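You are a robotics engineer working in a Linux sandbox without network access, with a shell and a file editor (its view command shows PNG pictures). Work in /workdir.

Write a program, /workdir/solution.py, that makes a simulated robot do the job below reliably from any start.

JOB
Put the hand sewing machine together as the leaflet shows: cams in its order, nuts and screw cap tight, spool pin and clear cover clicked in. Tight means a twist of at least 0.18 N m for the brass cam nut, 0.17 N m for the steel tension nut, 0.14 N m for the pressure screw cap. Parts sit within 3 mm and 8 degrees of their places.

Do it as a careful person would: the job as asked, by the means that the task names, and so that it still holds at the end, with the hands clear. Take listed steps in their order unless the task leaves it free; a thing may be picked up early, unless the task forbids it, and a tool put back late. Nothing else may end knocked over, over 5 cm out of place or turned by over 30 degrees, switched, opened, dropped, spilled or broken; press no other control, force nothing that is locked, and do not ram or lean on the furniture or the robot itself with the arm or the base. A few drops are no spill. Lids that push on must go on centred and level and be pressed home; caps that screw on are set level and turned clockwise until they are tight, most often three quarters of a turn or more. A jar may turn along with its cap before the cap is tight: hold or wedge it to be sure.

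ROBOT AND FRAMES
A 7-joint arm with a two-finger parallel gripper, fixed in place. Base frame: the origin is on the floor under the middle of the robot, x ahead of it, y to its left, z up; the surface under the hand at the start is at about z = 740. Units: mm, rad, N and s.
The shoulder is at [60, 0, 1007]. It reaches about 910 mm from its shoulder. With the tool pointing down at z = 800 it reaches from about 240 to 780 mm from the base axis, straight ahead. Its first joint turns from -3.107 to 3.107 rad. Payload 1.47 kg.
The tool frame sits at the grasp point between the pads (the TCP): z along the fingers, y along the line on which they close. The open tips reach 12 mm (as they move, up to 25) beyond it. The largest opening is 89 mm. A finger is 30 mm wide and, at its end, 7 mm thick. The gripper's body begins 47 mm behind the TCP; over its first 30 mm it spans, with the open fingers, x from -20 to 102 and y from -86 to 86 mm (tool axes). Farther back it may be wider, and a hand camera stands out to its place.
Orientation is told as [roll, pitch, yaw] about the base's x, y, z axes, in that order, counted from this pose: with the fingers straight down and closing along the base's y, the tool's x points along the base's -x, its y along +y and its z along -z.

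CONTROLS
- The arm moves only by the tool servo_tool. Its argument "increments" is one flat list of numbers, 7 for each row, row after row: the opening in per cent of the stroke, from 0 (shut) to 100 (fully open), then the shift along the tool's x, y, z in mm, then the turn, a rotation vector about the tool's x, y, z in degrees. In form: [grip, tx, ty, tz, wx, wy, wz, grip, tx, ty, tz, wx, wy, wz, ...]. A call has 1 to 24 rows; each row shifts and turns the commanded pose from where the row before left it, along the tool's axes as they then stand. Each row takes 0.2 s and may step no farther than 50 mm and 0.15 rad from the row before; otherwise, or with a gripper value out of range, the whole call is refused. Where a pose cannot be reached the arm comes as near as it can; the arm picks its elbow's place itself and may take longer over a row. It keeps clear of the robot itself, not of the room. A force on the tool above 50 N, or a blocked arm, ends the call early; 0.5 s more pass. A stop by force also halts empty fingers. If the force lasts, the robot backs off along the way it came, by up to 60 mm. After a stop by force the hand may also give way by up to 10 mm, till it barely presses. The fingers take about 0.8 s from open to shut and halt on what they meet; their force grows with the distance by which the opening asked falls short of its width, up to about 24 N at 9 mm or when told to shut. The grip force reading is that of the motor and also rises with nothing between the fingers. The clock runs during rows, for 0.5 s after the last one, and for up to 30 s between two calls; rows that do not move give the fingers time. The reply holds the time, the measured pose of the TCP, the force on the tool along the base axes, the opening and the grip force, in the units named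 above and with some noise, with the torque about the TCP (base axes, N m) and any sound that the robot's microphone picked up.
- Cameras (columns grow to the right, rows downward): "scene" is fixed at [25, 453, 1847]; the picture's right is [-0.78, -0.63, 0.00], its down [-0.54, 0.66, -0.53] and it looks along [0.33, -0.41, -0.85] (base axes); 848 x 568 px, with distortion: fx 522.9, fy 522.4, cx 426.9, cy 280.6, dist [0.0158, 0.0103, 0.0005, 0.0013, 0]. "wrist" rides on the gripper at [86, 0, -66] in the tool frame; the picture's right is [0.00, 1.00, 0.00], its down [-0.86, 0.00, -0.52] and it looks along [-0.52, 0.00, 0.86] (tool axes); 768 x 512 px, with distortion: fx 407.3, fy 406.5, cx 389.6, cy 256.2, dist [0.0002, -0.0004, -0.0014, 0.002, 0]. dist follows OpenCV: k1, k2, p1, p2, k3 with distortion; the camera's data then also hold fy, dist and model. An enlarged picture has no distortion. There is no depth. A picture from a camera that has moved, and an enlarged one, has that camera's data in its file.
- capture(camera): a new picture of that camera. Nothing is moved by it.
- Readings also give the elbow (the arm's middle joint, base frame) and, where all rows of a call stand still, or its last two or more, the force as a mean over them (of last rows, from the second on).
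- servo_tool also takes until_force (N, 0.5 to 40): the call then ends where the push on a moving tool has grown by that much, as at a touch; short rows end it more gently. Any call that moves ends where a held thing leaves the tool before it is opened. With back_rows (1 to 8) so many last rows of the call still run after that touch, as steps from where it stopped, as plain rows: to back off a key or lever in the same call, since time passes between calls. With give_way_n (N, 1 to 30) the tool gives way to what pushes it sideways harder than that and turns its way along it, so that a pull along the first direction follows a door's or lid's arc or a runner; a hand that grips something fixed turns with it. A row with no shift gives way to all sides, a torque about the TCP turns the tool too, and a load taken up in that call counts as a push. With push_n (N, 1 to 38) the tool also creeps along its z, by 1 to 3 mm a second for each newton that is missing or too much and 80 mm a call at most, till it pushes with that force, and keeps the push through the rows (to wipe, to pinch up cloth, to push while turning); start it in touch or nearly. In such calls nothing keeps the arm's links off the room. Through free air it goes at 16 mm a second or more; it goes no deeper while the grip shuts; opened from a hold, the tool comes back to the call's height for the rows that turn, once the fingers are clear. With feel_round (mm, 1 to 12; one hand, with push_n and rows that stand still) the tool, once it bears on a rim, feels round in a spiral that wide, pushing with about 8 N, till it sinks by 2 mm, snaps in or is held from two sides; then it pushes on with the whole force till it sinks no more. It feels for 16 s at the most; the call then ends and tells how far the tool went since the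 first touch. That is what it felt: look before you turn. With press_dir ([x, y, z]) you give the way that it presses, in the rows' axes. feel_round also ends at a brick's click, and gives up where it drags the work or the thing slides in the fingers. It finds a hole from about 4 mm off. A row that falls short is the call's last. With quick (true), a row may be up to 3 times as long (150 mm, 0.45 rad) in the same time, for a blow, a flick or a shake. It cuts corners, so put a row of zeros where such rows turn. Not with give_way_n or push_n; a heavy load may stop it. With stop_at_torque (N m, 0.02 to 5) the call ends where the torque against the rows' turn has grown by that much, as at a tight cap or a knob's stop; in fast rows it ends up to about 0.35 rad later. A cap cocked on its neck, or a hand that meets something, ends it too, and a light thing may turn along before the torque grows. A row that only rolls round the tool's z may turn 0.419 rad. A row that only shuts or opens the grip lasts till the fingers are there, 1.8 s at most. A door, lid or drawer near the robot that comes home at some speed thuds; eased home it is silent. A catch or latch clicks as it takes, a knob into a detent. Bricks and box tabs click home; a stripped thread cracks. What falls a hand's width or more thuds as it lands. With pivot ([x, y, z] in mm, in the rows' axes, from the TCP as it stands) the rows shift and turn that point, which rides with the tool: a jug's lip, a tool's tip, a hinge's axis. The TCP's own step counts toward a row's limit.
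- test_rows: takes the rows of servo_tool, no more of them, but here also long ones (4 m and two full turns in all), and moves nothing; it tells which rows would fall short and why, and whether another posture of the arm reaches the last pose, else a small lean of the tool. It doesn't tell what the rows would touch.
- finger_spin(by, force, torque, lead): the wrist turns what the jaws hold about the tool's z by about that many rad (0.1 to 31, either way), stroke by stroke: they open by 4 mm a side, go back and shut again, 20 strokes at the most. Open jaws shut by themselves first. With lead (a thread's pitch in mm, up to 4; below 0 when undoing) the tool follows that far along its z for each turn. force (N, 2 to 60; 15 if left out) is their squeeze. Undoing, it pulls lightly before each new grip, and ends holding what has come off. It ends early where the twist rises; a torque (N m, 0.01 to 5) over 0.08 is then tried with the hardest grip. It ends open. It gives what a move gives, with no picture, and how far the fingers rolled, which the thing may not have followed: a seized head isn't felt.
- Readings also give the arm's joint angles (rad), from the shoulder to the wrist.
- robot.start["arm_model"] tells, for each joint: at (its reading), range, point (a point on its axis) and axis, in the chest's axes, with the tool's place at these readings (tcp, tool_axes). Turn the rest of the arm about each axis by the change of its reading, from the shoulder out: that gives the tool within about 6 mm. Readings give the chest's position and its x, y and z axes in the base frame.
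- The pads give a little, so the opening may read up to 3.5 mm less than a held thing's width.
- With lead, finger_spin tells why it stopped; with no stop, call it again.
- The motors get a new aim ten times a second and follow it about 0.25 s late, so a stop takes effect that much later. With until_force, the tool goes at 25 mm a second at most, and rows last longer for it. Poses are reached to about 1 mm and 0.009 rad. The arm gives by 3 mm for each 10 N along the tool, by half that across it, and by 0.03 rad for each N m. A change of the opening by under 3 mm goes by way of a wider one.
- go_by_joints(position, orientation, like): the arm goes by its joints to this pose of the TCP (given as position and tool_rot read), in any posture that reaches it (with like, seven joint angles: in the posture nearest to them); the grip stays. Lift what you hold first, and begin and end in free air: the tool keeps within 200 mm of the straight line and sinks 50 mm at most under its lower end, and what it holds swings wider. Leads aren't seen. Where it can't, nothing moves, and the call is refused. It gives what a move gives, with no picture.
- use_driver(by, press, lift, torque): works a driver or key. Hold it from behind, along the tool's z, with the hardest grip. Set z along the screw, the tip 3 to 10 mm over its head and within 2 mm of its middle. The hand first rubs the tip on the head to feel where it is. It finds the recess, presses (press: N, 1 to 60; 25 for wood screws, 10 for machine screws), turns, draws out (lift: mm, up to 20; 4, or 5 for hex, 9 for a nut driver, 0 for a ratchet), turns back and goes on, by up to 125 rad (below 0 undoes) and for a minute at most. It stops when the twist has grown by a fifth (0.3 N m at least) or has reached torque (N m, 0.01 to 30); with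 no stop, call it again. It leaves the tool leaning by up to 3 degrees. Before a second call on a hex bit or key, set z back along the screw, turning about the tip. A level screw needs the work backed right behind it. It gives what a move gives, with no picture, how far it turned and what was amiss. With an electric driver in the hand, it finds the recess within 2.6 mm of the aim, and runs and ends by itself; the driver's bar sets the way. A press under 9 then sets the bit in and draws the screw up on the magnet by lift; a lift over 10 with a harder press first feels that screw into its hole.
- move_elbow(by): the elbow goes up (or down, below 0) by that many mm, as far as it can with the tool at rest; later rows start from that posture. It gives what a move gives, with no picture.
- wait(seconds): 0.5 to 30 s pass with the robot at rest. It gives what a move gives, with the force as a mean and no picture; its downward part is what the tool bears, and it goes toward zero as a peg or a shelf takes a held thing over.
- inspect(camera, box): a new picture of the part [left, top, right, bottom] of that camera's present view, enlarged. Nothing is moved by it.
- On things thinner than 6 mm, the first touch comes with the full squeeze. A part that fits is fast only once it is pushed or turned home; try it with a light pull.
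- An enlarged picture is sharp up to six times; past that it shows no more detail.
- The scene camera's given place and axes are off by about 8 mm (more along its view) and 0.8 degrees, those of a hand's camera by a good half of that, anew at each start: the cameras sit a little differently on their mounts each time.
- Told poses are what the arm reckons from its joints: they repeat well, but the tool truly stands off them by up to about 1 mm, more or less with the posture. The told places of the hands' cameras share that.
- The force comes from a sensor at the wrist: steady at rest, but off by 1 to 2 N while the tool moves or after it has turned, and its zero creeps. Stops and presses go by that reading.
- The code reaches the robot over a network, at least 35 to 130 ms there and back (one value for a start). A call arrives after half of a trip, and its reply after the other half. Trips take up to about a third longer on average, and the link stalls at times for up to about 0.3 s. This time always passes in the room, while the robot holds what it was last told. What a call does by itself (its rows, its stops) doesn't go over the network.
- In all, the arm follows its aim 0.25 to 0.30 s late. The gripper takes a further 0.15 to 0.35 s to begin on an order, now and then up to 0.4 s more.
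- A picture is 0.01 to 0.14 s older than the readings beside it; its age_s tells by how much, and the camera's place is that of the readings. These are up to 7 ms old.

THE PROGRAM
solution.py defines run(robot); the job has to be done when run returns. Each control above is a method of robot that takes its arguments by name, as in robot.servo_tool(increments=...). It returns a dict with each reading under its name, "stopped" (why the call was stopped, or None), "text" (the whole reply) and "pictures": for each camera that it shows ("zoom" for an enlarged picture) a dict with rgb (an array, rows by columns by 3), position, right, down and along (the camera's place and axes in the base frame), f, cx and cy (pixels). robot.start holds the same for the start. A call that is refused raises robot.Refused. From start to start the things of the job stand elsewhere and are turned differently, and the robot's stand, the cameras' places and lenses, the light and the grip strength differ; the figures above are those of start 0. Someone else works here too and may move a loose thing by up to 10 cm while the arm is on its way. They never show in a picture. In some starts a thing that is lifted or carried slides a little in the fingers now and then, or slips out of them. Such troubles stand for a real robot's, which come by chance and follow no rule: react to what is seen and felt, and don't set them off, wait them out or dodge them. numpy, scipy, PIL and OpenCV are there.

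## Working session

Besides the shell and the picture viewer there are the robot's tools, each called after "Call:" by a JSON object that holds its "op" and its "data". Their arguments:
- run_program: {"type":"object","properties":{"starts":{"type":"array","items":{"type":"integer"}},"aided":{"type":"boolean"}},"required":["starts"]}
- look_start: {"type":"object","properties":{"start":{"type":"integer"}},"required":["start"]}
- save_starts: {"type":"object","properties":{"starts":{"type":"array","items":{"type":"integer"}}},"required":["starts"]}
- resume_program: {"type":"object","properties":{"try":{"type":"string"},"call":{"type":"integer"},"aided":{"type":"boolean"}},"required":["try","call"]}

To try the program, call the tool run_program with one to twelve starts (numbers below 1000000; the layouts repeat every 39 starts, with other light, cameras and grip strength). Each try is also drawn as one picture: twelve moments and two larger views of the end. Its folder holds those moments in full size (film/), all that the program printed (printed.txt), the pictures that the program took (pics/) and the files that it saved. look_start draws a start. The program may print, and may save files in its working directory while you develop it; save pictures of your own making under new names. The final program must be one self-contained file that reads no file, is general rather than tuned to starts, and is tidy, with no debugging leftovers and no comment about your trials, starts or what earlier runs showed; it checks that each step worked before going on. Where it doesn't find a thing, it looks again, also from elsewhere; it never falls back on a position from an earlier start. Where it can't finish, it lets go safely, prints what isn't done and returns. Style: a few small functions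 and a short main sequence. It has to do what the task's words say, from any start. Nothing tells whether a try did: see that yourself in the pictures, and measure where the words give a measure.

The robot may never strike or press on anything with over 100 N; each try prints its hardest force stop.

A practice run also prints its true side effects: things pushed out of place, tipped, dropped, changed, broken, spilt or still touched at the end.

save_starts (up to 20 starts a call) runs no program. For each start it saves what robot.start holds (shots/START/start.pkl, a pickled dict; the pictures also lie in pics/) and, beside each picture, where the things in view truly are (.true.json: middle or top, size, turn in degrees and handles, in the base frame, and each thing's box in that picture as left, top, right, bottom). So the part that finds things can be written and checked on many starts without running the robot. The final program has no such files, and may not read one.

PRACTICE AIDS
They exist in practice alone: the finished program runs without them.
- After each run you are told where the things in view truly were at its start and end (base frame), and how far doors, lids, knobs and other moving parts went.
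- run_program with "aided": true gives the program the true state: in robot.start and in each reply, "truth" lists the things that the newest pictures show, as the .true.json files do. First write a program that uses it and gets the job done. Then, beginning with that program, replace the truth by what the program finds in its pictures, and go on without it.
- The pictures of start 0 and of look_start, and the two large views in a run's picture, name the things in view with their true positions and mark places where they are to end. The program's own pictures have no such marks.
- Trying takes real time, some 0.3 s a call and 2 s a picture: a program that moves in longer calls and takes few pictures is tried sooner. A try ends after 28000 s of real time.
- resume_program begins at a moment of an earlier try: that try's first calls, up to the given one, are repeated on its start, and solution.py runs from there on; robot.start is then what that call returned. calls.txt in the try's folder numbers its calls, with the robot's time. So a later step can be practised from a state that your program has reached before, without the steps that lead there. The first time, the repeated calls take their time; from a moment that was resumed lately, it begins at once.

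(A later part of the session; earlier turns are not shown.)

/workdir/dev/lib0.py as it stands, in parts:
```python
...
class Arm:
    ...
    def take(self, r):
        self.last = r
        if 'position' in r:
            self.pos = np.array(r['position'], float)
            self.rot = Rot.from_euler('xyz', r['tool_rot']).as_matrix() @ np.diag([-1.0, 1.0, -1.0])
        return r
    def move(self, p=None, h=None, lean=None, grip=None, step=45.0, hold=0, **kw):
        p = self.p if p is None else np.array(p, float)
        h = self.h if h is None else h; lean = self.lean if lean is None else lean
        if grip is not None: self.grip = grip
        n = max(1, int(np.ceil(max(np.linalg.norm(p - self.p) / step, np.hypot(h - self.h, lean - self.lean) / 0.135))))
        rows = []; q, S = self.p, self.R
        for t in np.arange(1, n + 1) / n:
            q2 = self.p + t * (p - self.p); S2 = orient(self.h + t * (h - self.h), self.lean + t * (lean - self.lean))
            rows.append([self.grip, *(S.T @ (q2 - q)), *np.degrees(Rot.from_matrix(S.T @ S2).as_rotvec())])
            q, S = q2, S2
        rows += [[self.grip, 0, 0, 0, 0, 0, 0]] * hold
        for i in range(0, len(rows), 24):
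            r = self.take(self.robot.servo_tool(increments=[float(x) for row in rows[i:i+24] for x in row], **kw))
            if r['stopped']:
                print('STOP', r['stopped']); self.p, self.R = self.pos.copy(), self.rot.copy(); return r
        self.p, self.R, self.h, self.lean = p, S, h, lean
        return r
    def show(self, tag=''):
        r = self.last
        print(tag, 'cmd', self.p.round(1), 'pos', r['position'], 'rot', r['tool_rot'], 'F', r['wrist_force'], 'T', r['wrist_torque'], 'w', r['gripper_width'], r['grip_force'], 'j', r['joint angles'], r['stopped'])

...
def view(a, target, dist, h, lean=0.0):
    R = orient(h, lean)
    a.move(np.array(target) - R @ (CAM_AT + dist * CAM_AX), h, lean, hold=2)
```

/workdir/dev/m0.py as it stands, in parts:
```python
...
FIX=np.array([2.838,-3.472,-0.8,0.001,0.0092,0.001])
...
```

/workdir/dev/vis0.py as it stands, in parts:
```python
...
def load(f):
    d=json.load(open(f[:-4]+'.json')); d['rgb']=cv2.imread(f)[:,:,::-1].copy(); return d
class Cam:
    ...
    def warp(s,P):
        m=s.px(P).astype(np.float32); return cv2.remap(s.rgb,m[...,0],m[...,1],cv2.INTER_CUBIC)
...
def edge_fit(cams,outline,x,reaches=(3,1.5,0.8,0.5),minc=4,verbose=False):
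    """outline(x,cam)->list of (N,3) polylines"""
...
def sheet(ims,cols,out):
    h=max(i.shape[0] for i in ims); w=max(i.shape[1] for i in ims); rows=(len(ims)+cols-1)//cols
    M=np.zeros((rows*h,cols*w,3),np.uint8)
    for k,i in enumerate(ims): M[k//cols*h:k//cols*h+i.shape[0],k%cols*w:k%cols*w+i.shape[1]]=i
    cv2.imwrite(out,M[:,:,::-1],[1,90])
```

View /workdir/v/a.jpg

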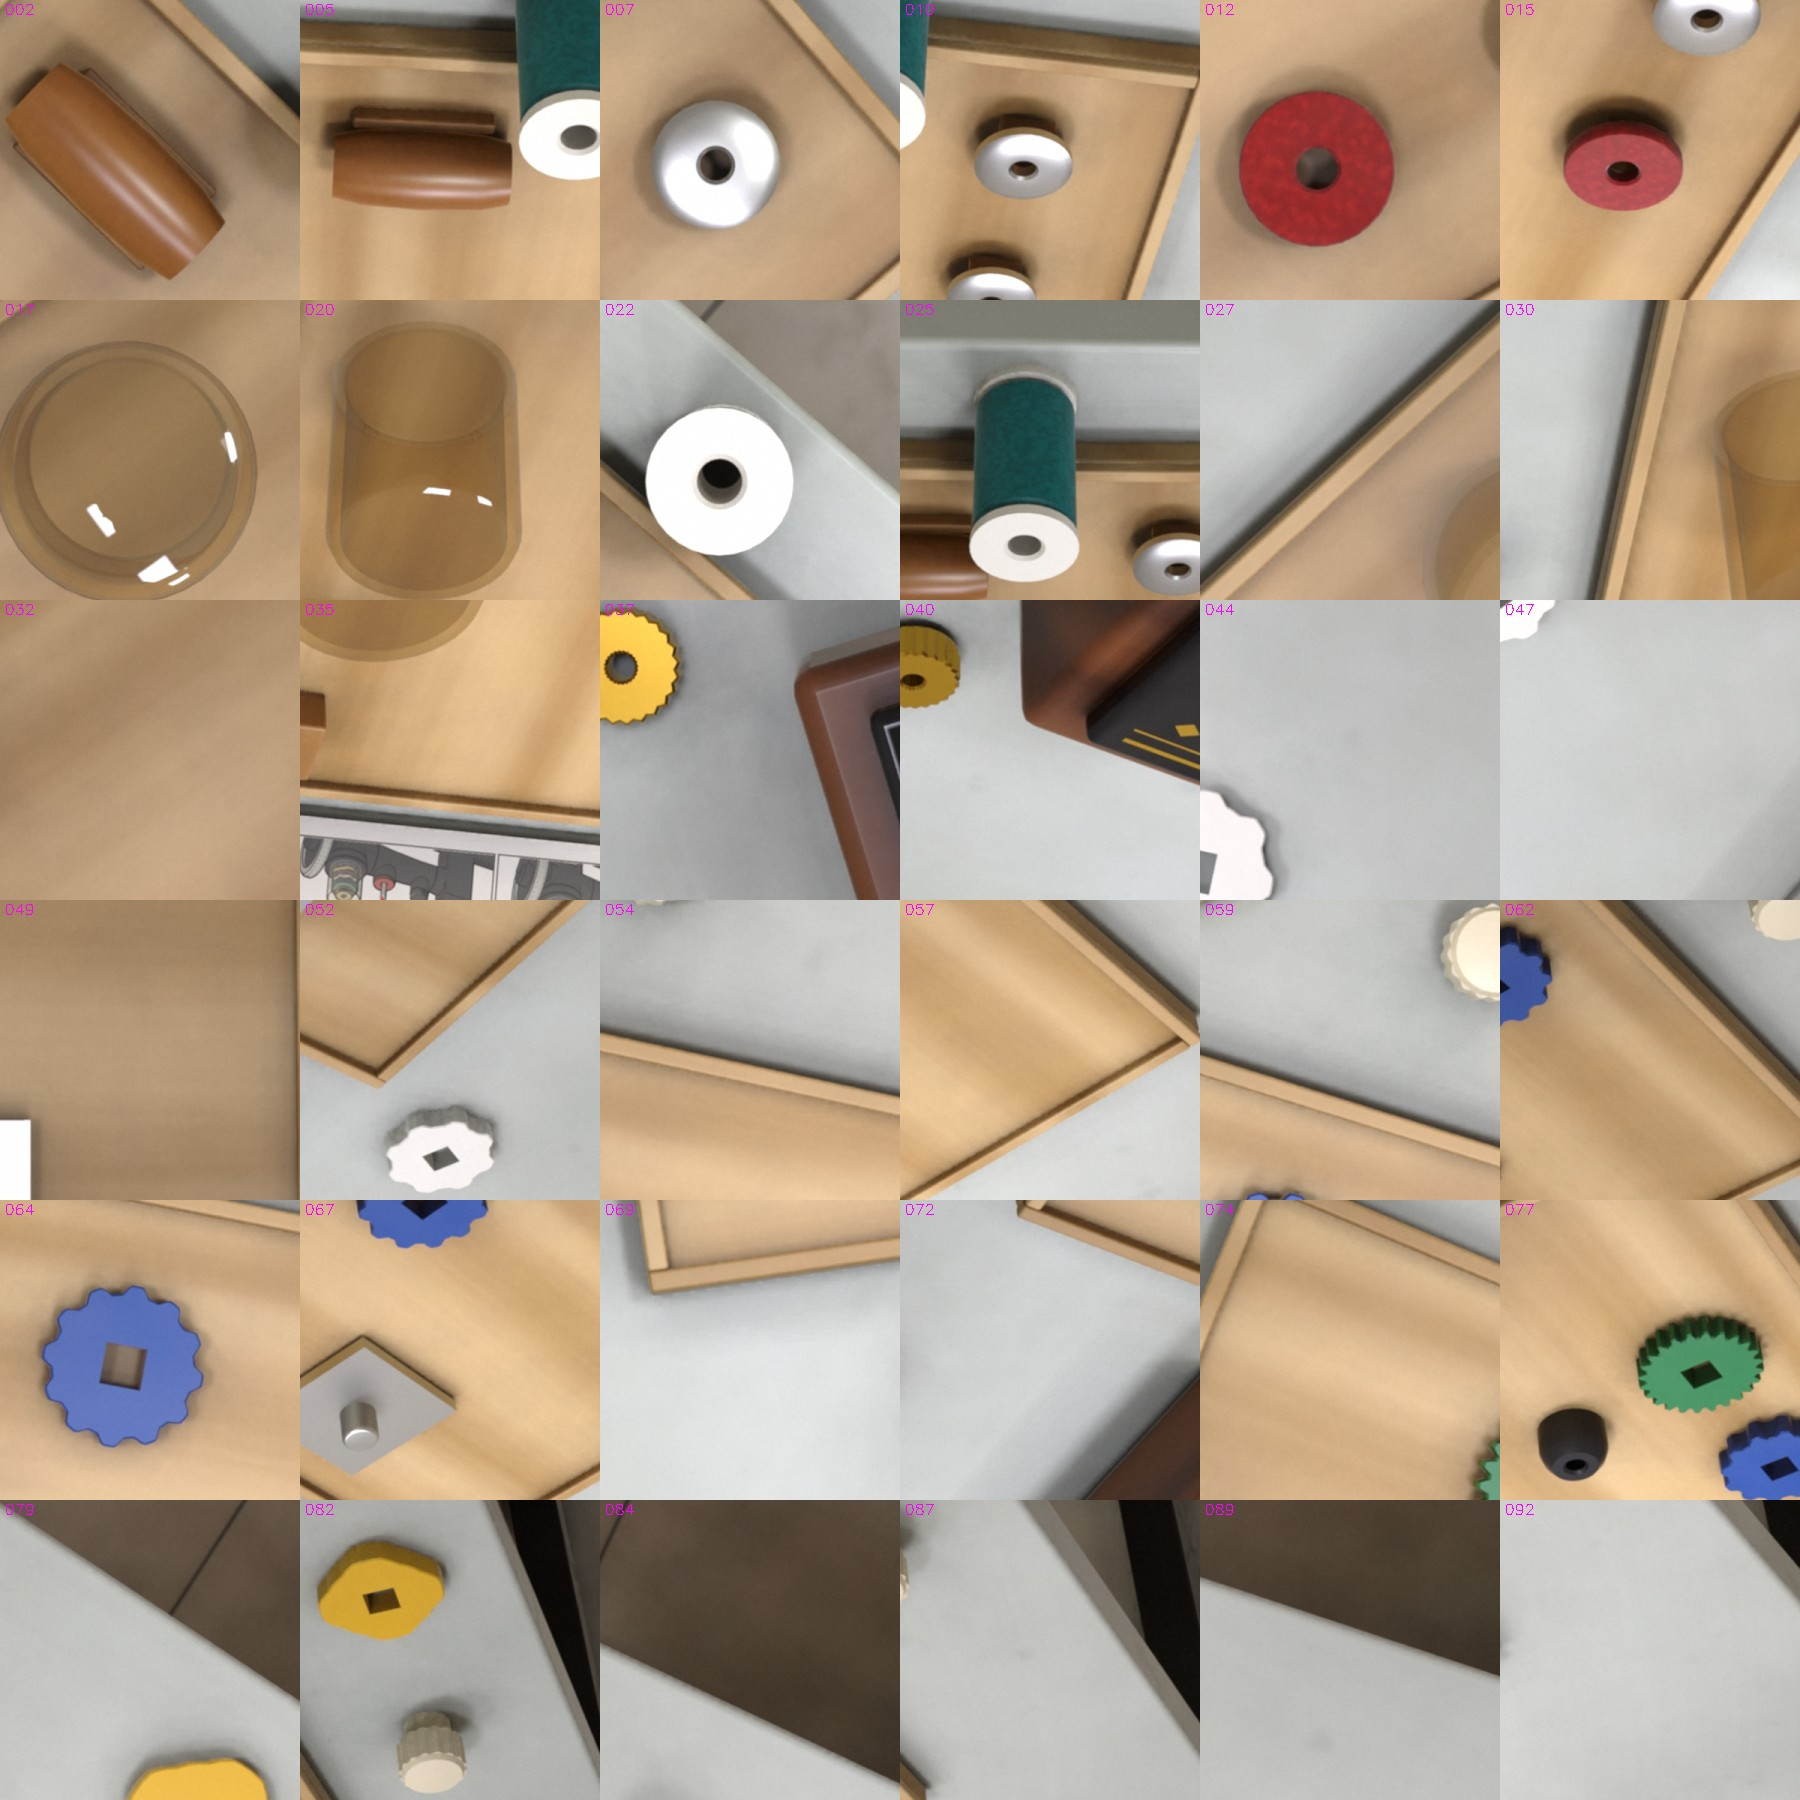

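```bash
cd /workdir; python3 - <<'EOF'
import json, numpy as np, pickle
L=[]
for s in range(39):
    for th in json.load(open(f'shots/{s}/pics/000_scene.true.json'))['things']:
        c=th['centre']; L.append((round(np.hypot(c[0]-60,c[1])),s,th['name'].split()[0]+' '+th['name'].split()[-1],c[0],c[1]))
L.sort(); print(L[:14]); print(L[-45:])
for s in (3,6):
    m=pickle.load(open(f'shots/{s}/start.pkl','rb'))['arm_model']; print(m)
EOF
```

```text
[(181, 20, 'spring cup', 238.0, 30.0), (183, 31, 'brass nut', 242.0, -17.0), (184, 27, 'red cam', 243.0, 23.0), (191, 23, 'orange bobbin', 251.0, 4.0), (195, 7, 'spring cup', 241.0, -72.0), (221, 0, 'red cam', 274.0, 57.0), (237, 21, 'red cam', 297.0, 12.0), (240, 36, 'bobbin case', 259.0, 135.0), (249, 23, 'red cam', 226.0, 185.0), (252, 5, 'brass nut', 303.0, 67.0), (256, 15, 'bobbin plate', 302.0, 83.0), (257, 38, 'bobbin case', 287.0, 120.0), (258, 9, 'bobbin case', 273.0, 145.0), (264, 35, 'orange bobbin', 300.0, 109.0)]
[(692, 14, 'teal spool', 718.0, -214.0), (692, 28, 'brass nut', 604.0, -428.0), (694, 4, 'green cam', 456.0, 570.0), (699, 2, 'yellow cam', 213.0, 682.0), (701, 2, 'bobbin plate', 436.0, 592.0), (701, 26, 'white cam', 569.0, 482.0), (702, 32, 'clear cover', 621.0, -422.0), (702, 37, 'green cam', 34.0, 702.0), (706, 3, 'green cam', 93.0, 705.0), (709, 10, 'blue cam', -43.0, 701.0), (709, 38, 'teal spool', 534.0, -527.0), (711, 1, 'white cam', 111.0, 709.0), (711, 4, 'white cam', 590.0, 474.0), (713, 3, 'brass nut', 654.0, 395.0), (714, 22, 'spring cup', 758.0, 150.0), (714, 37, 'bobbin plate', 399.0, 628.0), (718, 32, 'yellow cam', 633.0, 432.0), (721, 19, 'clear cover', 598.0, -480.0), (724, 26, 'blue cam', 516.0, 562.0), (726, 10, 'spring cup', 108.0, 724.0), (727, 1, 'teal spool', 759.0, 199.0), (727, 3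, 'yellow cam', 238.0, 705.0), (727, 37, 'yellow cam', 188.0, 716.0), (728, 6, 'green cam', -24.0, 723.0), (732, 12, 'brass nut', 627.0, -463.0), (732, 16, 'yellow cam', 43.0, 732.0), (733, 7, 'clear cover', 489.0, -594.0), (736, 10, 'white cam', 355.0, 674.0), (741, 32, 'orange bobbin', 738.0, 298.0), (742, 10, 'green cam', 31.0, 741.0), (744, 6, 'blue cam', 332.0, 692.0), (744, 25, 'yellow cam', 759.0, 256.0), (745, 8, 'brass nut', 799.0, 95.0), (748, 30, 'green cam', 798.0, 122.0), (749, 26, 'yellow cam', 633.0, 482.0), (753, 8, 'spring cup', 509.0, 605.0), (756, 4, 'yellow cam', 543.0, 582.0), (757, 6, 'yellow cam', 142.0, 753.0), (761, 1, 'orange bobbin', 492.0, 627.0), (772, 9, 'teal spool', 565.0, -584.0), (776, 29, 'teal spool', 563.0, -591.0), (791, 16, 'brass nut', 838.0, 144.0), (801, 8, 'orange bobbin', 191.0, 790.0), (813, 10, 'yellow cam', 193.0, 802.0), (824, 16, 'white cam', 573.0, 645.0)]
{'at': [1.57865, -0.22235, 0.00785, 1.63084, 0.00105, 1.73241, -1.55439], 'range': [[-3.05433, 3.05433], [-2.02458, 2.05949], [-3.05433, 3.05433], [-0.05236, 3.15905], [-3.05433, 3.05433], [-1.65806, 3.10669], [-3.05433, 3.05433]], 'point': [[60.0, 0.0, 0.0], [60.0, 0.0, 0.0], [60.5, -64.6, 285.8], [59.7, -13.4, 297.4], [54.4, 312.0, 429.2], [54.4, 312.0, 429.2], [53.3, 388.1, 332.3]], 'axis': [[0.0, 0.0, 1.0], [-1.0, -0.0078, 0.0], [0.0017, -0.2206, 0.9754], [-0.9999, -0.0155, -0.0017], [-0.0156, 0.9867, 0.1617], [-0.9999, -0.0157, -0.0007], [0.0007, 0.0009, -1.0]], 'slides': [False, False, False, False, False, False, False], 'tcp': [53.4, 388.2, 182.5], 'tool_axes': [[-1.0, 0.0007, -0.0007], [0.0007, 1.0, 0.0009], [0.0007, 0.0009, -1.0]]}
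{'at': [1.53118, 0.00052, 0.00122, 1.42558, 0.00035, 1.71479, -1.60815], 'range': [[-3.05433, 3.05433], [-2.02458, 2.05949], [-3.05433, 3.05433], [-0.05236, 3.15905], [-3.05433, 3.05433], [-1.65806, 3.10669], [-3.05433, 3.05433]], 'point': [[60.0, 0.0, 0.0], [60.0, 0.0, 0.0], [60.0, 0.1, 293.0], [62.0, 52.6, 293.0], [74.6, 380.1, 419.1], [74.6, 380.1, 419.1], [77.5, 456.1, 322.1]], 'axis': [[0.0, 0.0, 1.0], [-0.9992, 0.0396, 0.0], [0.0, 0.0005, 1.0], [-0.9993, 0.0384, 0.0], [0.038, 0.9888, 0.1442], [-0.9993, 0.0383, 0.0004], [-0.0004, 0.0007, -1.0]], 'slides': [False, False, False, False, False, False, False], 'tcp': [77.4, 456.2, 172.3], 'tool_axes': [[-1.0, 0.0009, 0.0004], [0.0009, 1.0, 0.0007], [-0.0004, 0.0007, -1.0]]}
```

```bash
cd /workdir; python3 - <<'EOF'
import re
s=open('dev/lib0.py').read()
s=s.replace("""        self.p, self.R, self.h, self.lean = p, S, h, lean
        return r""","""        self.p, self.R, self.h, self.lean = p, S, h, lean
        if np.linalg.norm(self.pos - p) > 4 or Rot.from_matrix(self.rot.T @ S).magnitude() > 0.03:
            print('SHORT', p, self.pos); self.p, self.R = self.pos.copy(), self.rot.copy()
        return r""")
open('dev/lib0.py','w').write(s)
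EOF
cat dev/lib0.py > solution.py; cat >> solution.py <<'EOF'
def run(robot):
    a = Arm(robot)
    a.move([330,-250,1100],-1.57,0); a.show()
    a.move([330,-250,800],-1.57,0); a.show()
    for i in range(4):
        a.move(); a.show('zero')
    for i in range(6):
        a.move(a.p+[0.2,0,0]); a.show('x+.2')
    for i in range(4):
        a.move(a.p+[-0.4,0,0],hold=2); a.show('x-.4')
    a.move(a.p+[0,0,20]); a.show('up')
    a.move(a.p+[0,0,-20]); a.show('down')
    for g in (100,70,50,35,20,10,0):
        a.move([330,-250,772],grip=g,hold=5); a.show('free')
        robot.capture(camera='wrist')
        r=a.move([330,-250,745],step=2,until_force=3); a.show('touch')
        if g==100: print(r['text'])
        a.take(robot.wait(seconds=0.5)); a.show('rest')
        a.move([330,-250,772])
    a.move([330,-250,1100])
    print(robot.test_rows(increments=[100,500,0,0,0,0,0])['text'])
    print(robot.test_rows(increments=[100,50,0,0,0,0,0]))
    parts = [(583,-482,790),(535,-575,747),(624,-260,747),
             (668,129,744),(519,198,758),(391,282,753),(401,228,757),(274,57,744),(272,218,747),(288,344,746),(401,386,744),(485,378,752)]
    for p in parts:
        az = np.arctan2(p[1], p[0]-60); r=np.hypot(p[1],p[0]-60)
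        for h, lean, d in [(az+(0 if r>500 else 1.3 if p[1]>0 else -1.3), -0.5, 400), (az+(2.3 if p[1]>0 else -2.3), 0.3, 500)]:
            view(a, p, d, h, lean)
            robot.inspect(camera='wrist', box=[326,213,454,298])
EOF
```

```text
(no output)
```

Call:
{"op": "run_program", "data": {"starts": [0]}}

```text
start 0: the program ran to its end; ended at 162 s after 105 calls; force stops 2, the hardest at 57 N; side effects: none; picture: runs/007_start0/film.png
truly, at the start (base frame, mm): bobbin case middle [272.0, 218.0, 747.0], turned 106.0 degrees; orange bobbin middle [288.0, 344.0, 746.0], turned 146.0 degrees; bobbin cover plate middle [519.0, 198.0, 758.0], turned -90.0 degrees; blue stitch cam middle [455.0, 282.0, 753.0], turned -90.0 degrees; yellow stitch cam middle [401.0, 386.0, 744.0], turned 176.0 degrees; red stitch cam middle [274.0, 57.0, 744.0], turned 40.0 degrees; white stitch cam middle [668.0, 129.0, 744.0], turned -24.0 degrees; green stitch cam middle [391.0, 282.0, 753.0], turned -90.0 degrees; tension disc middle [327.0, -398.0, 758.0], turned -90.0 degrees; tension disc middle [391.0, -398.0, 758.0], turned -90.0 degrees; spring cup middle [401.0, 228.0, 757.0], turned -7.0 degrees; red spool felt middle [455.0, -398.0, 758.0], turned -90.0 degrees; teal thread spool middle [273.0, -446.0, 768.0], turned 131.0 degrees; wooden crank handle middle [327.0, -482.0, 761.0], turned 91.0 degrees; brass cam nut middle [624.0, -260.0, 747.0], turned 11.0 degrees; clear cam cover middle [455.0, -482.0, 779.0], turned -90.0 degrees
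truly, at the end (base frame, mm): bobbin case middle [272.0, 218.0, 747.0], turned 106.0 degrees; orange bobbin middle [288.0, 344.0, 746.0], turned 146.0 degrees; bobbin cover plate middle [519.0, 198.0, 758.0], turned -90.0 degrees; blue stitch cam middle [455.0, 282.0, 753.0], turned -90.0 degrees; yellow stitch cam middle [401.0, 386.0, 744.0], turned 176.0 degrees; red stitch cam middle [274.0, 57.0, 744.0], turned 40.0 degrees; white stitch cam middle [668.0, 129.0, 744.0], turned -24.0 degrees; green stitch cam middle [391.0, 282.0, 753.0], turned -90.0 degrees; spring cup middle [401.0, 228.0, 757.0], turned -7.0 degrees; brass cam nut middle [624.0, -260.0, 747.0], turned 11.0 degrees; clear cam cover middle [455.0, -482.0, 779.0], turned -90.0 degrees; steel tension nut middle [535.0, -575.0, 747.0], turned -6.0 degrees; pressure screw cap middle [485.0, 378.0, 752.0], turned -171.0 degrees; spool pin middle [583.0, -482.0, 790.0], turned -90.0 degrees; cam board middle [455.0, 240.0, 746.0], turned -90.0 degrees
.1, 0.6] T [-0.02, 0.04, 0.01] w 17.8 0.0 j [-0.239, 0.115, -0.485, 2.62, 0.124, 0.424, 0.737] stopped in row 6: the force on the tool changed by as much as was asked; the commanded pose now lies on the row's line, as far along as the tool got
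rest cmd [ 330.  -249.8  765.4] pos [330.0, -249.7, 765.4] rot [0.002, 0.002, 1.571] F [0.5, 0.2, 0.5] T [-0.03, 0.06, 0.01] w 17.8 0.0 j [-0.239, 0.115, -0.485, 2.62, 0.124, 0.424, 0.737] None
free cmd [ 330. -250.  772.] pos [329.9, -249.8, 771.7] rot [-0.004, -0.004, 1.571] F [0.4, 0.2, 0.8] T [-0.04, 0.05, 0.0] w 9.6 0.1 j [-0.241, 0.089, -0.492, 2.621, 0.11, 0.443, 0.74] None
STOP stopped in row 6: the force on the tool changed by as much as was asked; the commanded pose now lies on the row's line, as far along as the tool got
touch cmd [ 329.8 -250.1  765.1] pos [329.8, -250.1, 765.1] rot [-0.004, -0.004, 1.571] F [0.0, 0.3, -0.2] T [-0.03, 0.01, 0.0] w 9.6 0.2 j [-0.244, 0.115, -0.483, 2.62, 0.143, 0.424, 0.717] stopped in row 6: the force on the tool changed by as much as was asked; the commanded pose now lies on the row's line, as far along as the tool got
rest cmd [ 329.8 -250.1  765.1] pos [329.8, -250.1, 765.1] rot [-0.004, -0.004, 1.571] F [0.2, 0.0, -0.3] T [0.02, 0.02, 0.0] w 9.6 0.1 j [-0.244, 0.115, -0.482, 2.62, 0.143, 0.422, 0.716] None
free cmd [ 330. -250.  772.] pos [329.8, -250.1, 771.6] rot [0.004, 0.002, 1.571] F [0.0, -0.2, -0.4] T [0.03, 0.01, 0.0] w 0.0 19.9 j [-0.234, 0.091, -0.497, 2.62, 0.094, 0.445, 0.757] None
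STOP stopped in row 6: the force on the tool changed by as much as was asked; the commanded pose now lies on the row's line, as far along as the tool got
touch cmd [ 330.3 -250.3  764.2] pos [330.3, -250.3, 764.2] rot [0.004, 0.002, 1.571] F [0.3, 0.3, 0.2] T [-0.05, 0.0, 0.0] w 0.0 19.7 j [-0.239, 0.12, -0.485, 2.618, 0.129, 0.422, 0.731] stopped in row 6: the force on the tool changed by as much as was asked; the commanded pose now lies on the row's line, as far along as the tool got
rest cmd [ 330.3 -250.3  764.2] pos [330.2, -250.2, 764.2] rot [0.004, 0.002, 1.571] F [0.0, -0.1, 0.3] T [0.01, -0.02, 0.0] w 0.0 19.1 j [-0.239, 0.119, -0.485, 2.618, 0.129, 0.422, 0.731] None
would fall short: row 1 (row 1: the arm is stretched; short by 181.0 mm and 0.0 rad; no clear posture reaches the last pose from here)
{'stopped': None, 'text': 'every row is in reach', 'every row is in reach': '', 'pictures': {}}
SHORT [6.95872474e-01 2.29467225e+02 1.04213430e+03] [   7.9  228.6 1041.6]
```

```bash
cd /workdir; grep -v '^STOP stopped in row . *: the force on the tool changed' runs/007_start0/printed.txt | sed 's/ j \[[^]]*\]//; s/: the force on the tool changed by as much.*//; s/ T \[[^]]*\]//' | cut -c1-200 | head -62;  python3 - <<'EOF'
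import sys; sys.path.insert(0,'dev')
from vis0 import *
fs=sorted(glob.glob('runs/007_start0/pics/*_zoom.png'))
ims=[]
for f in fs:
    im=load(f)['rgb'][56:456,184:584].copy(); im=cv2.resize(im,(300,300),interpolation=cv2.INTER_AREA); cv2.putText(im,f[-12:-9],(4,14),0,0.5,(255,0,255),1); ims.append(im)
sheet(ims,6,'v/a.jpg')
EOF
```

```text
 cmd [ 330. -250. 1100.] pos [329.8, -250.2, 1099.3] rot [0.001, -0.002, 1.576] F [4.0, -2.9, 2.9] w 88.8 0.0 None
 cmd [ 330. -250.  800.] pos [329.8, -249.8, 799.9] rot [0.004, -0.003, 1.572] F [3.8, -2.8, 3.3] w 88.8 0.2 None
zero cmd [ 330. -250.  800.] pos [329.8, -249.8, 800.0] rot [0.0, -0.002, 1.573] F [3.9, -2.7, 3.3] w 88.8 0.0 None
zero cmd [ 330. -250.  800.] pos [329.9, -249.8, 800.0] rot [0.0, -0.002, 1.573] F [3.9, -2.6, 2.9] w 88.8 0.0 None
zero cmd [ 330. -250.  800.] pos [329.9, -249.8, 800.0] rot [0.0, -0.002, 1.573] F [3.7, -2.8, 2.8] w 88.8 0.2 None
zero cmd [ 330. -250.  800.] pos [329.9, -249.8, 800.0] rot [0.0, -0.002, 1.573] F [3.8, -2.6, 2.8] w 88.8 0.0 None
x+.2 cmd [ 330.2 -250.   800. ] pos [329.9, -249.8, 800.0] rot [0.0, -0.002, 1.573] F [3.8, -2.6, 2.9] w 88.8 0.0 None
x+.2 cmd [ 330.4 -250.   800. ] pos [329.9, -249.8, 800.0] rot [0.0, -0.002, 1.573] F [3.8, -2.6, 3.0] w 88.8 0.1 None
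x+.2 cmd [ 330.6 -250.   800. ] pos [330.7, -249.1, 799.7] rot [0.0, -0.002, 1.574] F [3.7, -2.9, 3.3] w 88.8 0.2 None
x+.2 cmd [ 330.8 -250.   800. ] pos [331.2, -250.1, 799.9] rot [0.002, -0.002, 1.573] F [3.9, -3.1, 3.2] w 88.8 0.1 None
x+.2 cmd [ 331. -250.  800.] pos [331.3, -250.2, 800.0] rot [0.0, -0.002, 1.573] F [4.2, -2.9, 3.0] w 88.8 0.2 None
x+.2 cmd [ 331.2 -250.   800. ] pos [331.3, -250.1, 800.0] rot [0.0, -0.002, 1.573] F [4.1, -2.9, 2.9] w 88.8 0.1 None
x-.4 cmd [ 330.8 -250.   800. ] pos [331.3, -250.2, 800.0] rot [0.0, -0.002, 1.573] F [4.0, -3.0, 2.9] w 88.8 0.1 None
x-.4 cmd [ 330.4 -250.   800. ] pos [331.3, -250.1, 800.0] rot [0.0, -0.002, 1.573] F [4.0, -2.9, 2.8] w 88.8 0.0 None
x-.4 cmd [ 330. -250.  800.] pos [329.9, -250.0, 800.2] rot [0.0, -0.002, 1.573] F [3.9, -3.0, 2.8] w 88.8 0.1 None
x-.4 cmd [ 329.6 -250.   800. ] pos [329.9, -250.0, 800.2] rot [0.0, -0.002, 1.573] F [3.9, -2.8, 3.0] w 88.8 0.0 None
up cmd [ 329.6 -250.   820. ] pos [329.3, -250.2, 819.6] rot [0.0, 0.0, 1.575] F [4.0, -2.8, 2.8] w 88.8 0.0 None
down cmd [ 329.6 -250.   800. ] pos [329.6, -250.1, 799.7] rot [0.002, -0.002, 1.573] F [3.7, -2.7, 2.9] w 88.8 0.0 None
STOP stopped in row 2: the force on the tool passed its limit at 50 N (the readings are from after the stop); the commanded pose is now the measured one
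free cmd [ 330.1 -251.   794.4] pos [330.1, -251.0, 794.4] rot [-0.002, -0.002, 1.574] F [3.2, -2.2, 3.8] w 88.8 0.2 stopped in row 2: the force on the tool passed its limit at 50 N (the readings are 
touch cmd [ 330.5 -251.2  794.5] pos [330.5, -251.2, 794.5] rot [0.0, -0.002, 1.574] F [-0.5, -0.1, 1.1] w 88.8 0.0 stopped in row 2
time_s: 23.0
position: [330.5, -251.2, 794.5]
tool_rot: [0.0, -0.002, 1.574]
wrist_force: [-0.5, -0.1, 1.1]
wrist_torque: [0.01, -0.05, 0.0]
gripper_width: 88.8
grip_force: 0.0
joint angles: [-0.237, 0.012, -0.51, 2.609, 0.014, 0.522, 0.808]
elbow: [102.0, -37.1, 1299.0]
joints allow a turn about the tool's z of: [2.094, -3.84]
chest position: [-0.0, -0.1, 1006.9]
chest axes: [[1.0, 0.0, 0.0], [0.0, 1.0, 0.0], [0.0, 0.0, 1.0]]
stops so far: 1, the hardest at 50 N
stopped in row 2
rest cmd [ 330.5 -251.2  794.5] pos [330.6, -251.2, 794.5] rot [0.0, -0.002, 1.574] F [-0.1, 0.0, 0.6] w 88.8 0.1 None
SHORT [ 330. -250.  772.] [ 339.7 -252.   789.5]
STOP stopped in row 3: the force on the tool passed its limit at 57 N (the readings are from after the stop); the commanded pose is now the measured one
free cmd [ 345.1 -253.1  788.9] pos [345.1, -253.1, 788.9] rot [-0.077, 0.016, 1.604] F [1.2, 0.5, 0.3] w 63.3 0.1 stopped in row 3: the force on the tool passed its limit at 57 N (the readings are fr
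touch cmd [ 337.7 -253.   784.9] pos [337.7, -253.0, 784.9] rot [-0.054, 0.011, 1.593] F [-0.1, -0.4, -0.4] w 62.5 0.2 stopped in row 1
rest cmd [ 337.7 -253.   784.9] pos [337.8, -253.1, 785.0] rot [-0.054, 0.011, 1.593] F [0.2, -0.1, -0.3] w 61.4 0.0 None
free cmd [ 330. -250.  772.] pos [330.1, -250.0, 772.2] rot [0.003, 0.002, 1.573] F [0.3, 0.1, 0.0] w 44.8 0.1 None
touch cmd [ 330.6 -249.7  763.6] pos [330.6, -249.7, 763.6] rot [0.003, 0.002, 1.573] F [-0.3, -0.3, 0.9] w 44.8 0.1 stopped in row 6
rest cmd [ 330.6 -249.7  763.6] pos [330.6, -249.7, 763.6] rot [0.003, 0.002, 1.573] F [-0.1, -0.4, 0.7] w 44.8 0.0 None
free cmd [ 330. -250.  772.] pos [328.9, -250.4, 771.7] rot [-0.004, -0.003, 1.571] F [-0.2, 0.2, -0.4] w 30.7 0.0 None
touch cmd [ 329.8 -250.4  764.9] pos [329.8, -250.4, 764.9] rot [-0.004, -0.003, 1.571] F [0.2, 0.0, 0.6] w 30.7 0.1 stopped in row 6
rest cmd [ 329.8 -250.4  764.9] pos [329.7, -250.4, 765.0] rot [-0.004, -0.003, 1.571] F [0.1, -0.5, 0.8] w 30.7 0.1 None
free cmd [ 330. -250.  772.] pos [329.8, -249.7, 772.1] rot [0.002, 0.002, 1.571] F [-0.4, -0.6, 0.3] w 17.8 0.0 None
touch cmd [ 330.  -249.8  765.4] pos [330.0, -249.8, 765.4] rot [0.003, 0.002, 1.571] F [0.3, 0.1, 0.6] w 17.8 0.0 stopped in row 6
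rest cmd [ 330.  -249.8  765.4] pos [330.0, -249.7, 765.4] rot [0.002, 0.002, 1.571] F [0.5, 0.2, 0.5] w 17.8 0.0 None
free cmd [ 330. -250.  772.] pos [329.9, -249.8, 771.7] rot [-0.004, -0.004, 1.571] F [0.4, 0.2, 0.8] w 9.6 0.1 None
touch cmd [ 329.8 -250.1  765.1] pos [329.8, -250.1, 765.1] rot [-0.004, -0.004, 1.571] F [0.0, 0.3, -0.2] w 9.6 0.2 stopped in row 6
rest cmd [ 329.8 -250.1  765.1] pos [329.8, -250.1, 765.1] rot [-0.004, -0.004, 1.571] F [0.2, 0.0, -0.3] w 9.6 0.1 None
free cmd [ 330. -250.  772.] pos [329.8, -250.1, 771.6] rot [0.004, 0.002, 1.571] F [0.0, -0.2, -0.4] w 0.0 19.9 None
touch cmd [ 330.3 -250.3  764.2] pos [330.3, -250.3, 764.2] rot [0.004, 0.002, 1.571] F [0.3, 0.3, 0.2] w 0.0 19.7 stopped in row 6
rest cmd [ 330.3 -250.3  764.2] pos [330.2, -250.2, 764.2] rot [0.004, 0.002, 1.571] F [0.0, -0.1, 0.3] w 0.0 19.1 None
would fall short: row 1 (row 1: the arm is stretched; short by 181.0 mm and 0.0 rad; no clear posture reaches the last pose from here)
{'stopped': None, 'text': 'every row is in reach', 'every row is in reach': '', 'pictures': {}}
SHORT [6.95872474e-01 2.29467225e+02 1.04213430e+03] [   7.9  228.6 1041.6]
```

View /workdir/v/a.jpg

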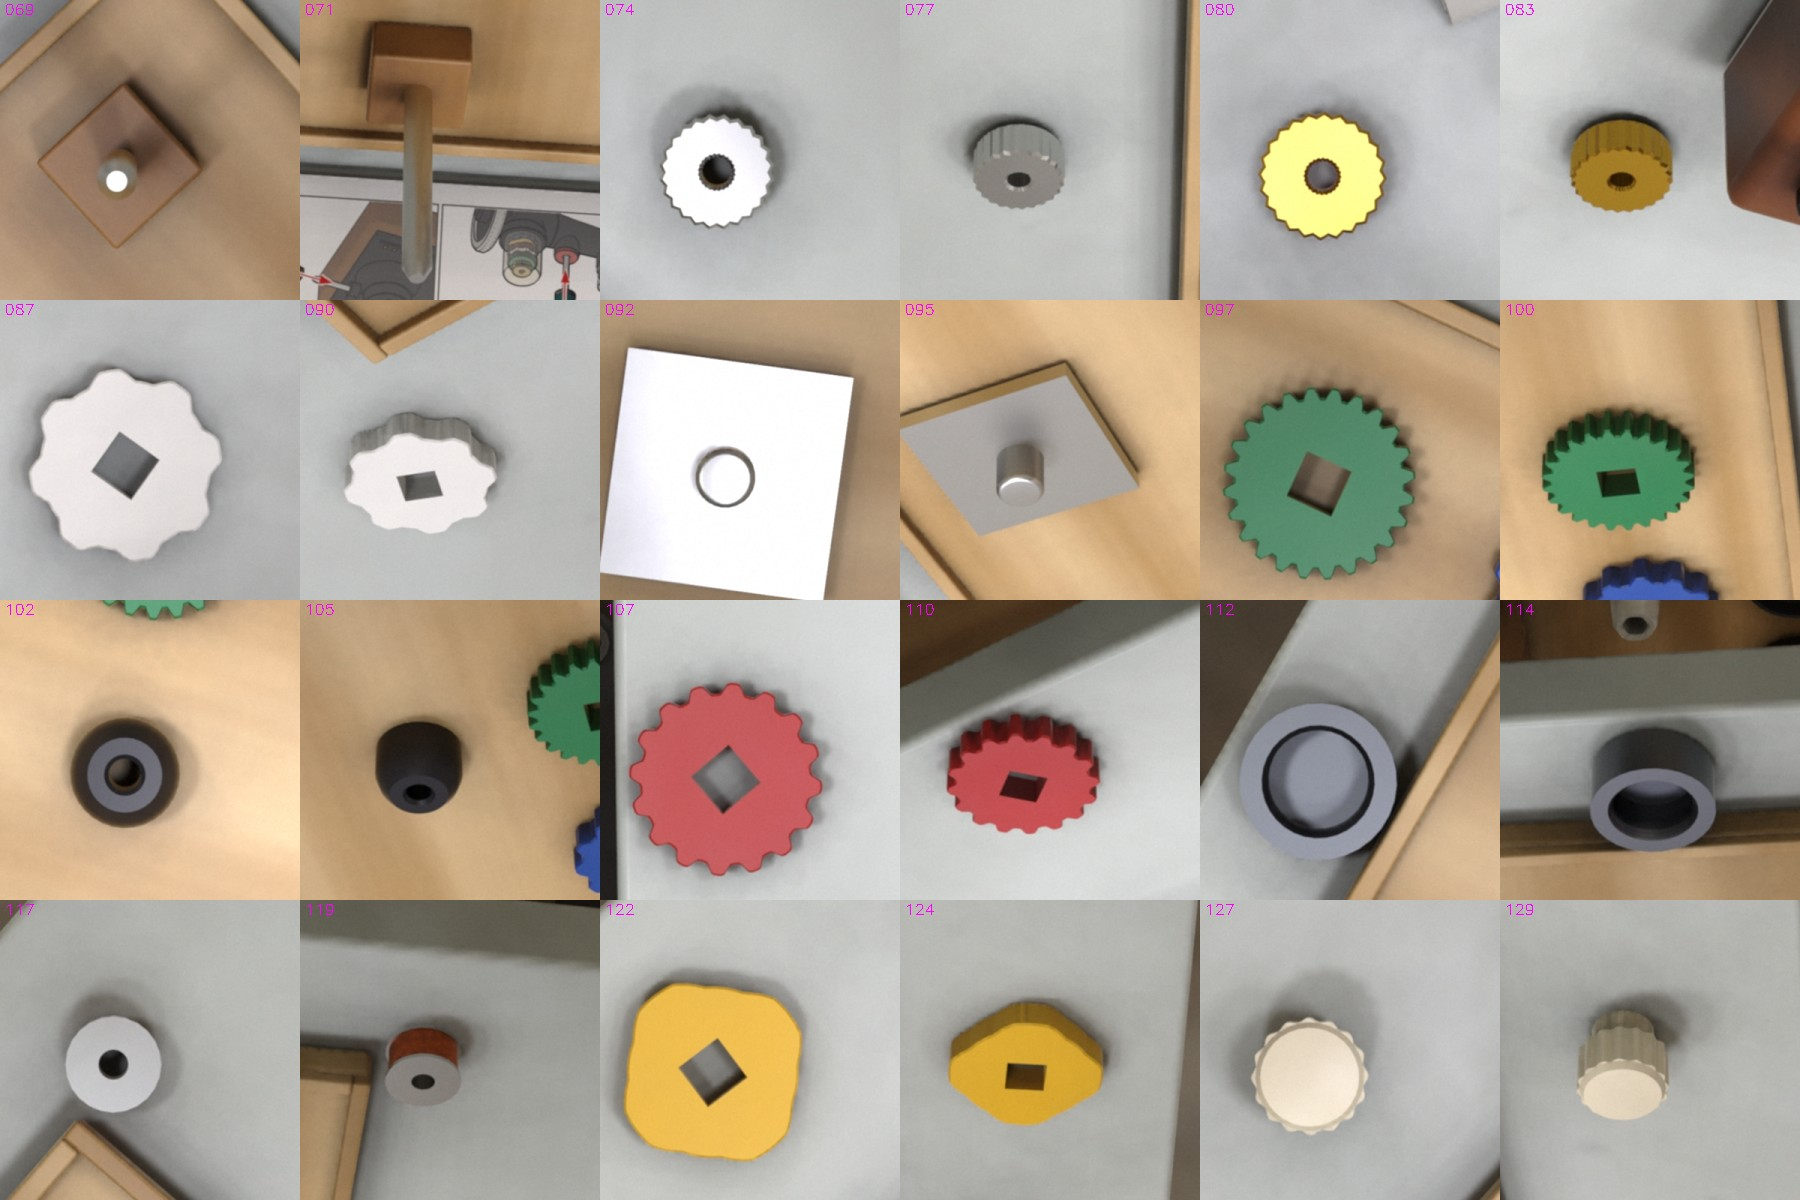

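```bash
cd /workdir; cat > dev/p1.py <<'EOF'
from m0 import *
import m0
def C(run,k): return Cam(load(f'runs/{run}_start0/pics/{k:03d}_zoom.png'),FIX)
def cc(x,y,z,r,n=50):
    t=np.linspace(0,2*np.pi,n); return np.stack([x+r*np.cos(t),y+r*np.sin(t),z+0*t],1)
def prof(name,run,ks,xy,z,r):
    cs=[C(run,k) for k in ks]
    x,e,n=edge_fit(cs,lambda x,c:[cc(*x)],[*xy,z,r],reaches=(2.5,1.5,.8,.5))
    print(name,x,round(e,2))
    c=cs[0]; t=np.linspace(0,2*np.pi,180); rr=np.arange(0,30,.1)
    P=np.stack([x[0]+rr[:,None]*np.cos(t),x[1]+rr[:,None]*np.sin(t),x[2]+0*t*rr[:,None]],-1)
    I=c.warp(P).astype(float); g=np.linalg.norm(I[2:]-I[:-2],axis=2).mean(1)
    pk=[i for i in range(2,len(g)-2) if g[i]==g[max(0,i-5):i+6].max() and g[i]>5]; print('    radii',[(round(float(rr[i+1]),1),int(g[i])) for i in pk])
    # side view, rectified on the vertical plane through the axis
    c=cs[1]; d=(c.p-x[:3]); d[2]=0; d/=np.linalg.norm(d); s=np.array([-d[1],d[0],0])
    a=np.arange(-30,30,.2); zz=np.arange(x[2]+25,x[2]-75,-.2)
    P=np.array([x[0],x[1],0])+a[None,:,None]*s+zz[:,None,None]*np.array([0,0,1.]); im=c.warp(P)
    for k in range(0,500,25): im[k,:8]=(255,0,255)
    im[125,:25]=(255,0,0); cv2.putText(im,name,(30,14),0,.5,(255,0,255),1); ims.append(im)
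    return cs,x
ims=[]
prof('disc','006',[7,10],(327,-398),761,13.3)
prof('felt','006',[12,15],(455,-398),761,16)
prof('spool','006',[22,25],(273,-446),796,14.5)
prof('cover','006',[17,20],(455,-482),803,26.5)
prof('pin','007',[69,71],(583,-482),829,2)
prof('snut','007',[74,77],(535,-575),753,11.5)
prof('bnut','007',[80,83],(624,-260),753,13)
prof('knob','007',[92,95],(519,198),767,5.5)
prof('cup','007',[102,105],(401,228),765,8)
prof('case','007',[112,114],(272,218),755,16.8)
prof('bobbin','007',[117,119],(288,344),751,10.2)
prof('cap','007',[127,129],(485,378),764,10.5)
def sqr(x,y,z,h,a):
    R=np.array([[np.cos(a),np.sin(a)],[-np.sin(a),np.cos(a)]]); L=[]
    for k in range(4):
        q=np.stack([np.full(15,h),np.linspace(-.85*h,.85*h,15)],1)@np.linalg.matrix_power(np.array([[0,1],[-1,0]]),k)@R
        L.append(np.c_[q+[x,y],np.full(15,z)])
    return L
for n,ks,p,a in [('white',[87,90],(668,129,748),-24),('green',[97,100],(391,282,757),-90),('red',[107,110],(274,57,748),40),('yellow',[122,124],(401,386,748),176)]:
    x,e,_=edge_fit([C('007',k) for k in ks],lambda x,c:sqr(*x),[*p,5.3,np.radians(a)],reaches=(2,1,.6,.4)); print(n,x,np.degrees(x[4]),e)
x,e,_=edge_fit([C('007',k) for k in (92,95)],lambda x,c:sqr(*x),[519,198,753,25,0],reaches=(2,1,.6,.4)); print('plate',x,e)
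sheet(ims,6,'v/a.jpg')
EOF
python3 dev/p1.py
```

```text
disc [ 327.53 -397.34  759.71   13.99] 0.04
    radii [(0.8, 7), (3.4, 50), (4.2, 99), (12.9, 14), (14.0, 27)]
felt [ 455.84 -397.25  760.92   16.74] 0.11
    radii [(4.5, 22), (5.4, 11), (16.9, 25)]
spool [ 273.91 -445.44  796.49   15.05] 0.03
    radii [(1.4, 11), (4.6, 126), (5.7, 33), (15.0, 118)]
cover [ 455.78 -481.22  804.07   27.06] 0.04
    radii [(9.0, 5), (10.2, 6), (11.5, 5), (19.0, 5), (21.6, 8), (23.1, 19), (24.3, 6), (25.2, 6), (27.0, 32)]
pin [ 583.44 -481.62  829.55    2.09] 0.04
    radii [(2.1, 148), (3.8, 9), (9.5, 6), (10.1, 5), (13.8, 6), (14.5, 6), (16.1, 5)]
snut [ 535.5  -574.87  753.46   11.5 ] 0.1
    radii [(3.0, 29), (3.9, 125), (11.4, 55)]
bnut [ 624.15 -259.97  753.4    12.93] 0.11
    radii [(0.5, 5), (1.7, 6), (3.9, 118), (13.0, 65)]
knob [520.37 198.   766.19   5.88] 0.15
    radii [(5.9, 76), (24.0, 12), (25.4, 16), (29.0, 7)]
cup [401.77 228.2  765.51   8.06] 0.06
    radii [(0.3, 8), (2.6, 12), (3.5, 21), (4.4, 63), (8.0, 55), (11.5, 34), (13.0, 6)]
case [272.87 218.93 755.18  16.84] 0.11
    radii [(7.6, 6), (10.4, 35), (11.4, 32), (12.7, 31), (16.1, 16), (16.8, 16), (18.7, 8), (21.5, 7), (22.6, 6), (23.8, 5), (24.5, 5)]
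bobbin [289.06 344.1  750.72  10.36] 0.07
    radii [(1.8, 5), (3.2, 112), (10.4, 66)]
cap [485.54 378.42 763.7   10.53] 0.11
    radii [(9.9, 18), (11.1, 23), (11.9, 23)]
white [668.64 128.71 748.63   5.28  -0.42] -23.798134942898404 0.04741758758412555
green [391.7  282.42 757.38   5.28  -1.57] -89.79848080230468 0.059643379603447066
red [275.7   57.3  748.11   5.27   0.68] 39.046734431371945 0.1008634443603683
yellow [402.18 386.29 748.31   5.26   3.07] 175.64873318221515 0.052874355285531666
plate [519.94 198.25 755.    25.14   0.  ] 0.03127947907528294
```

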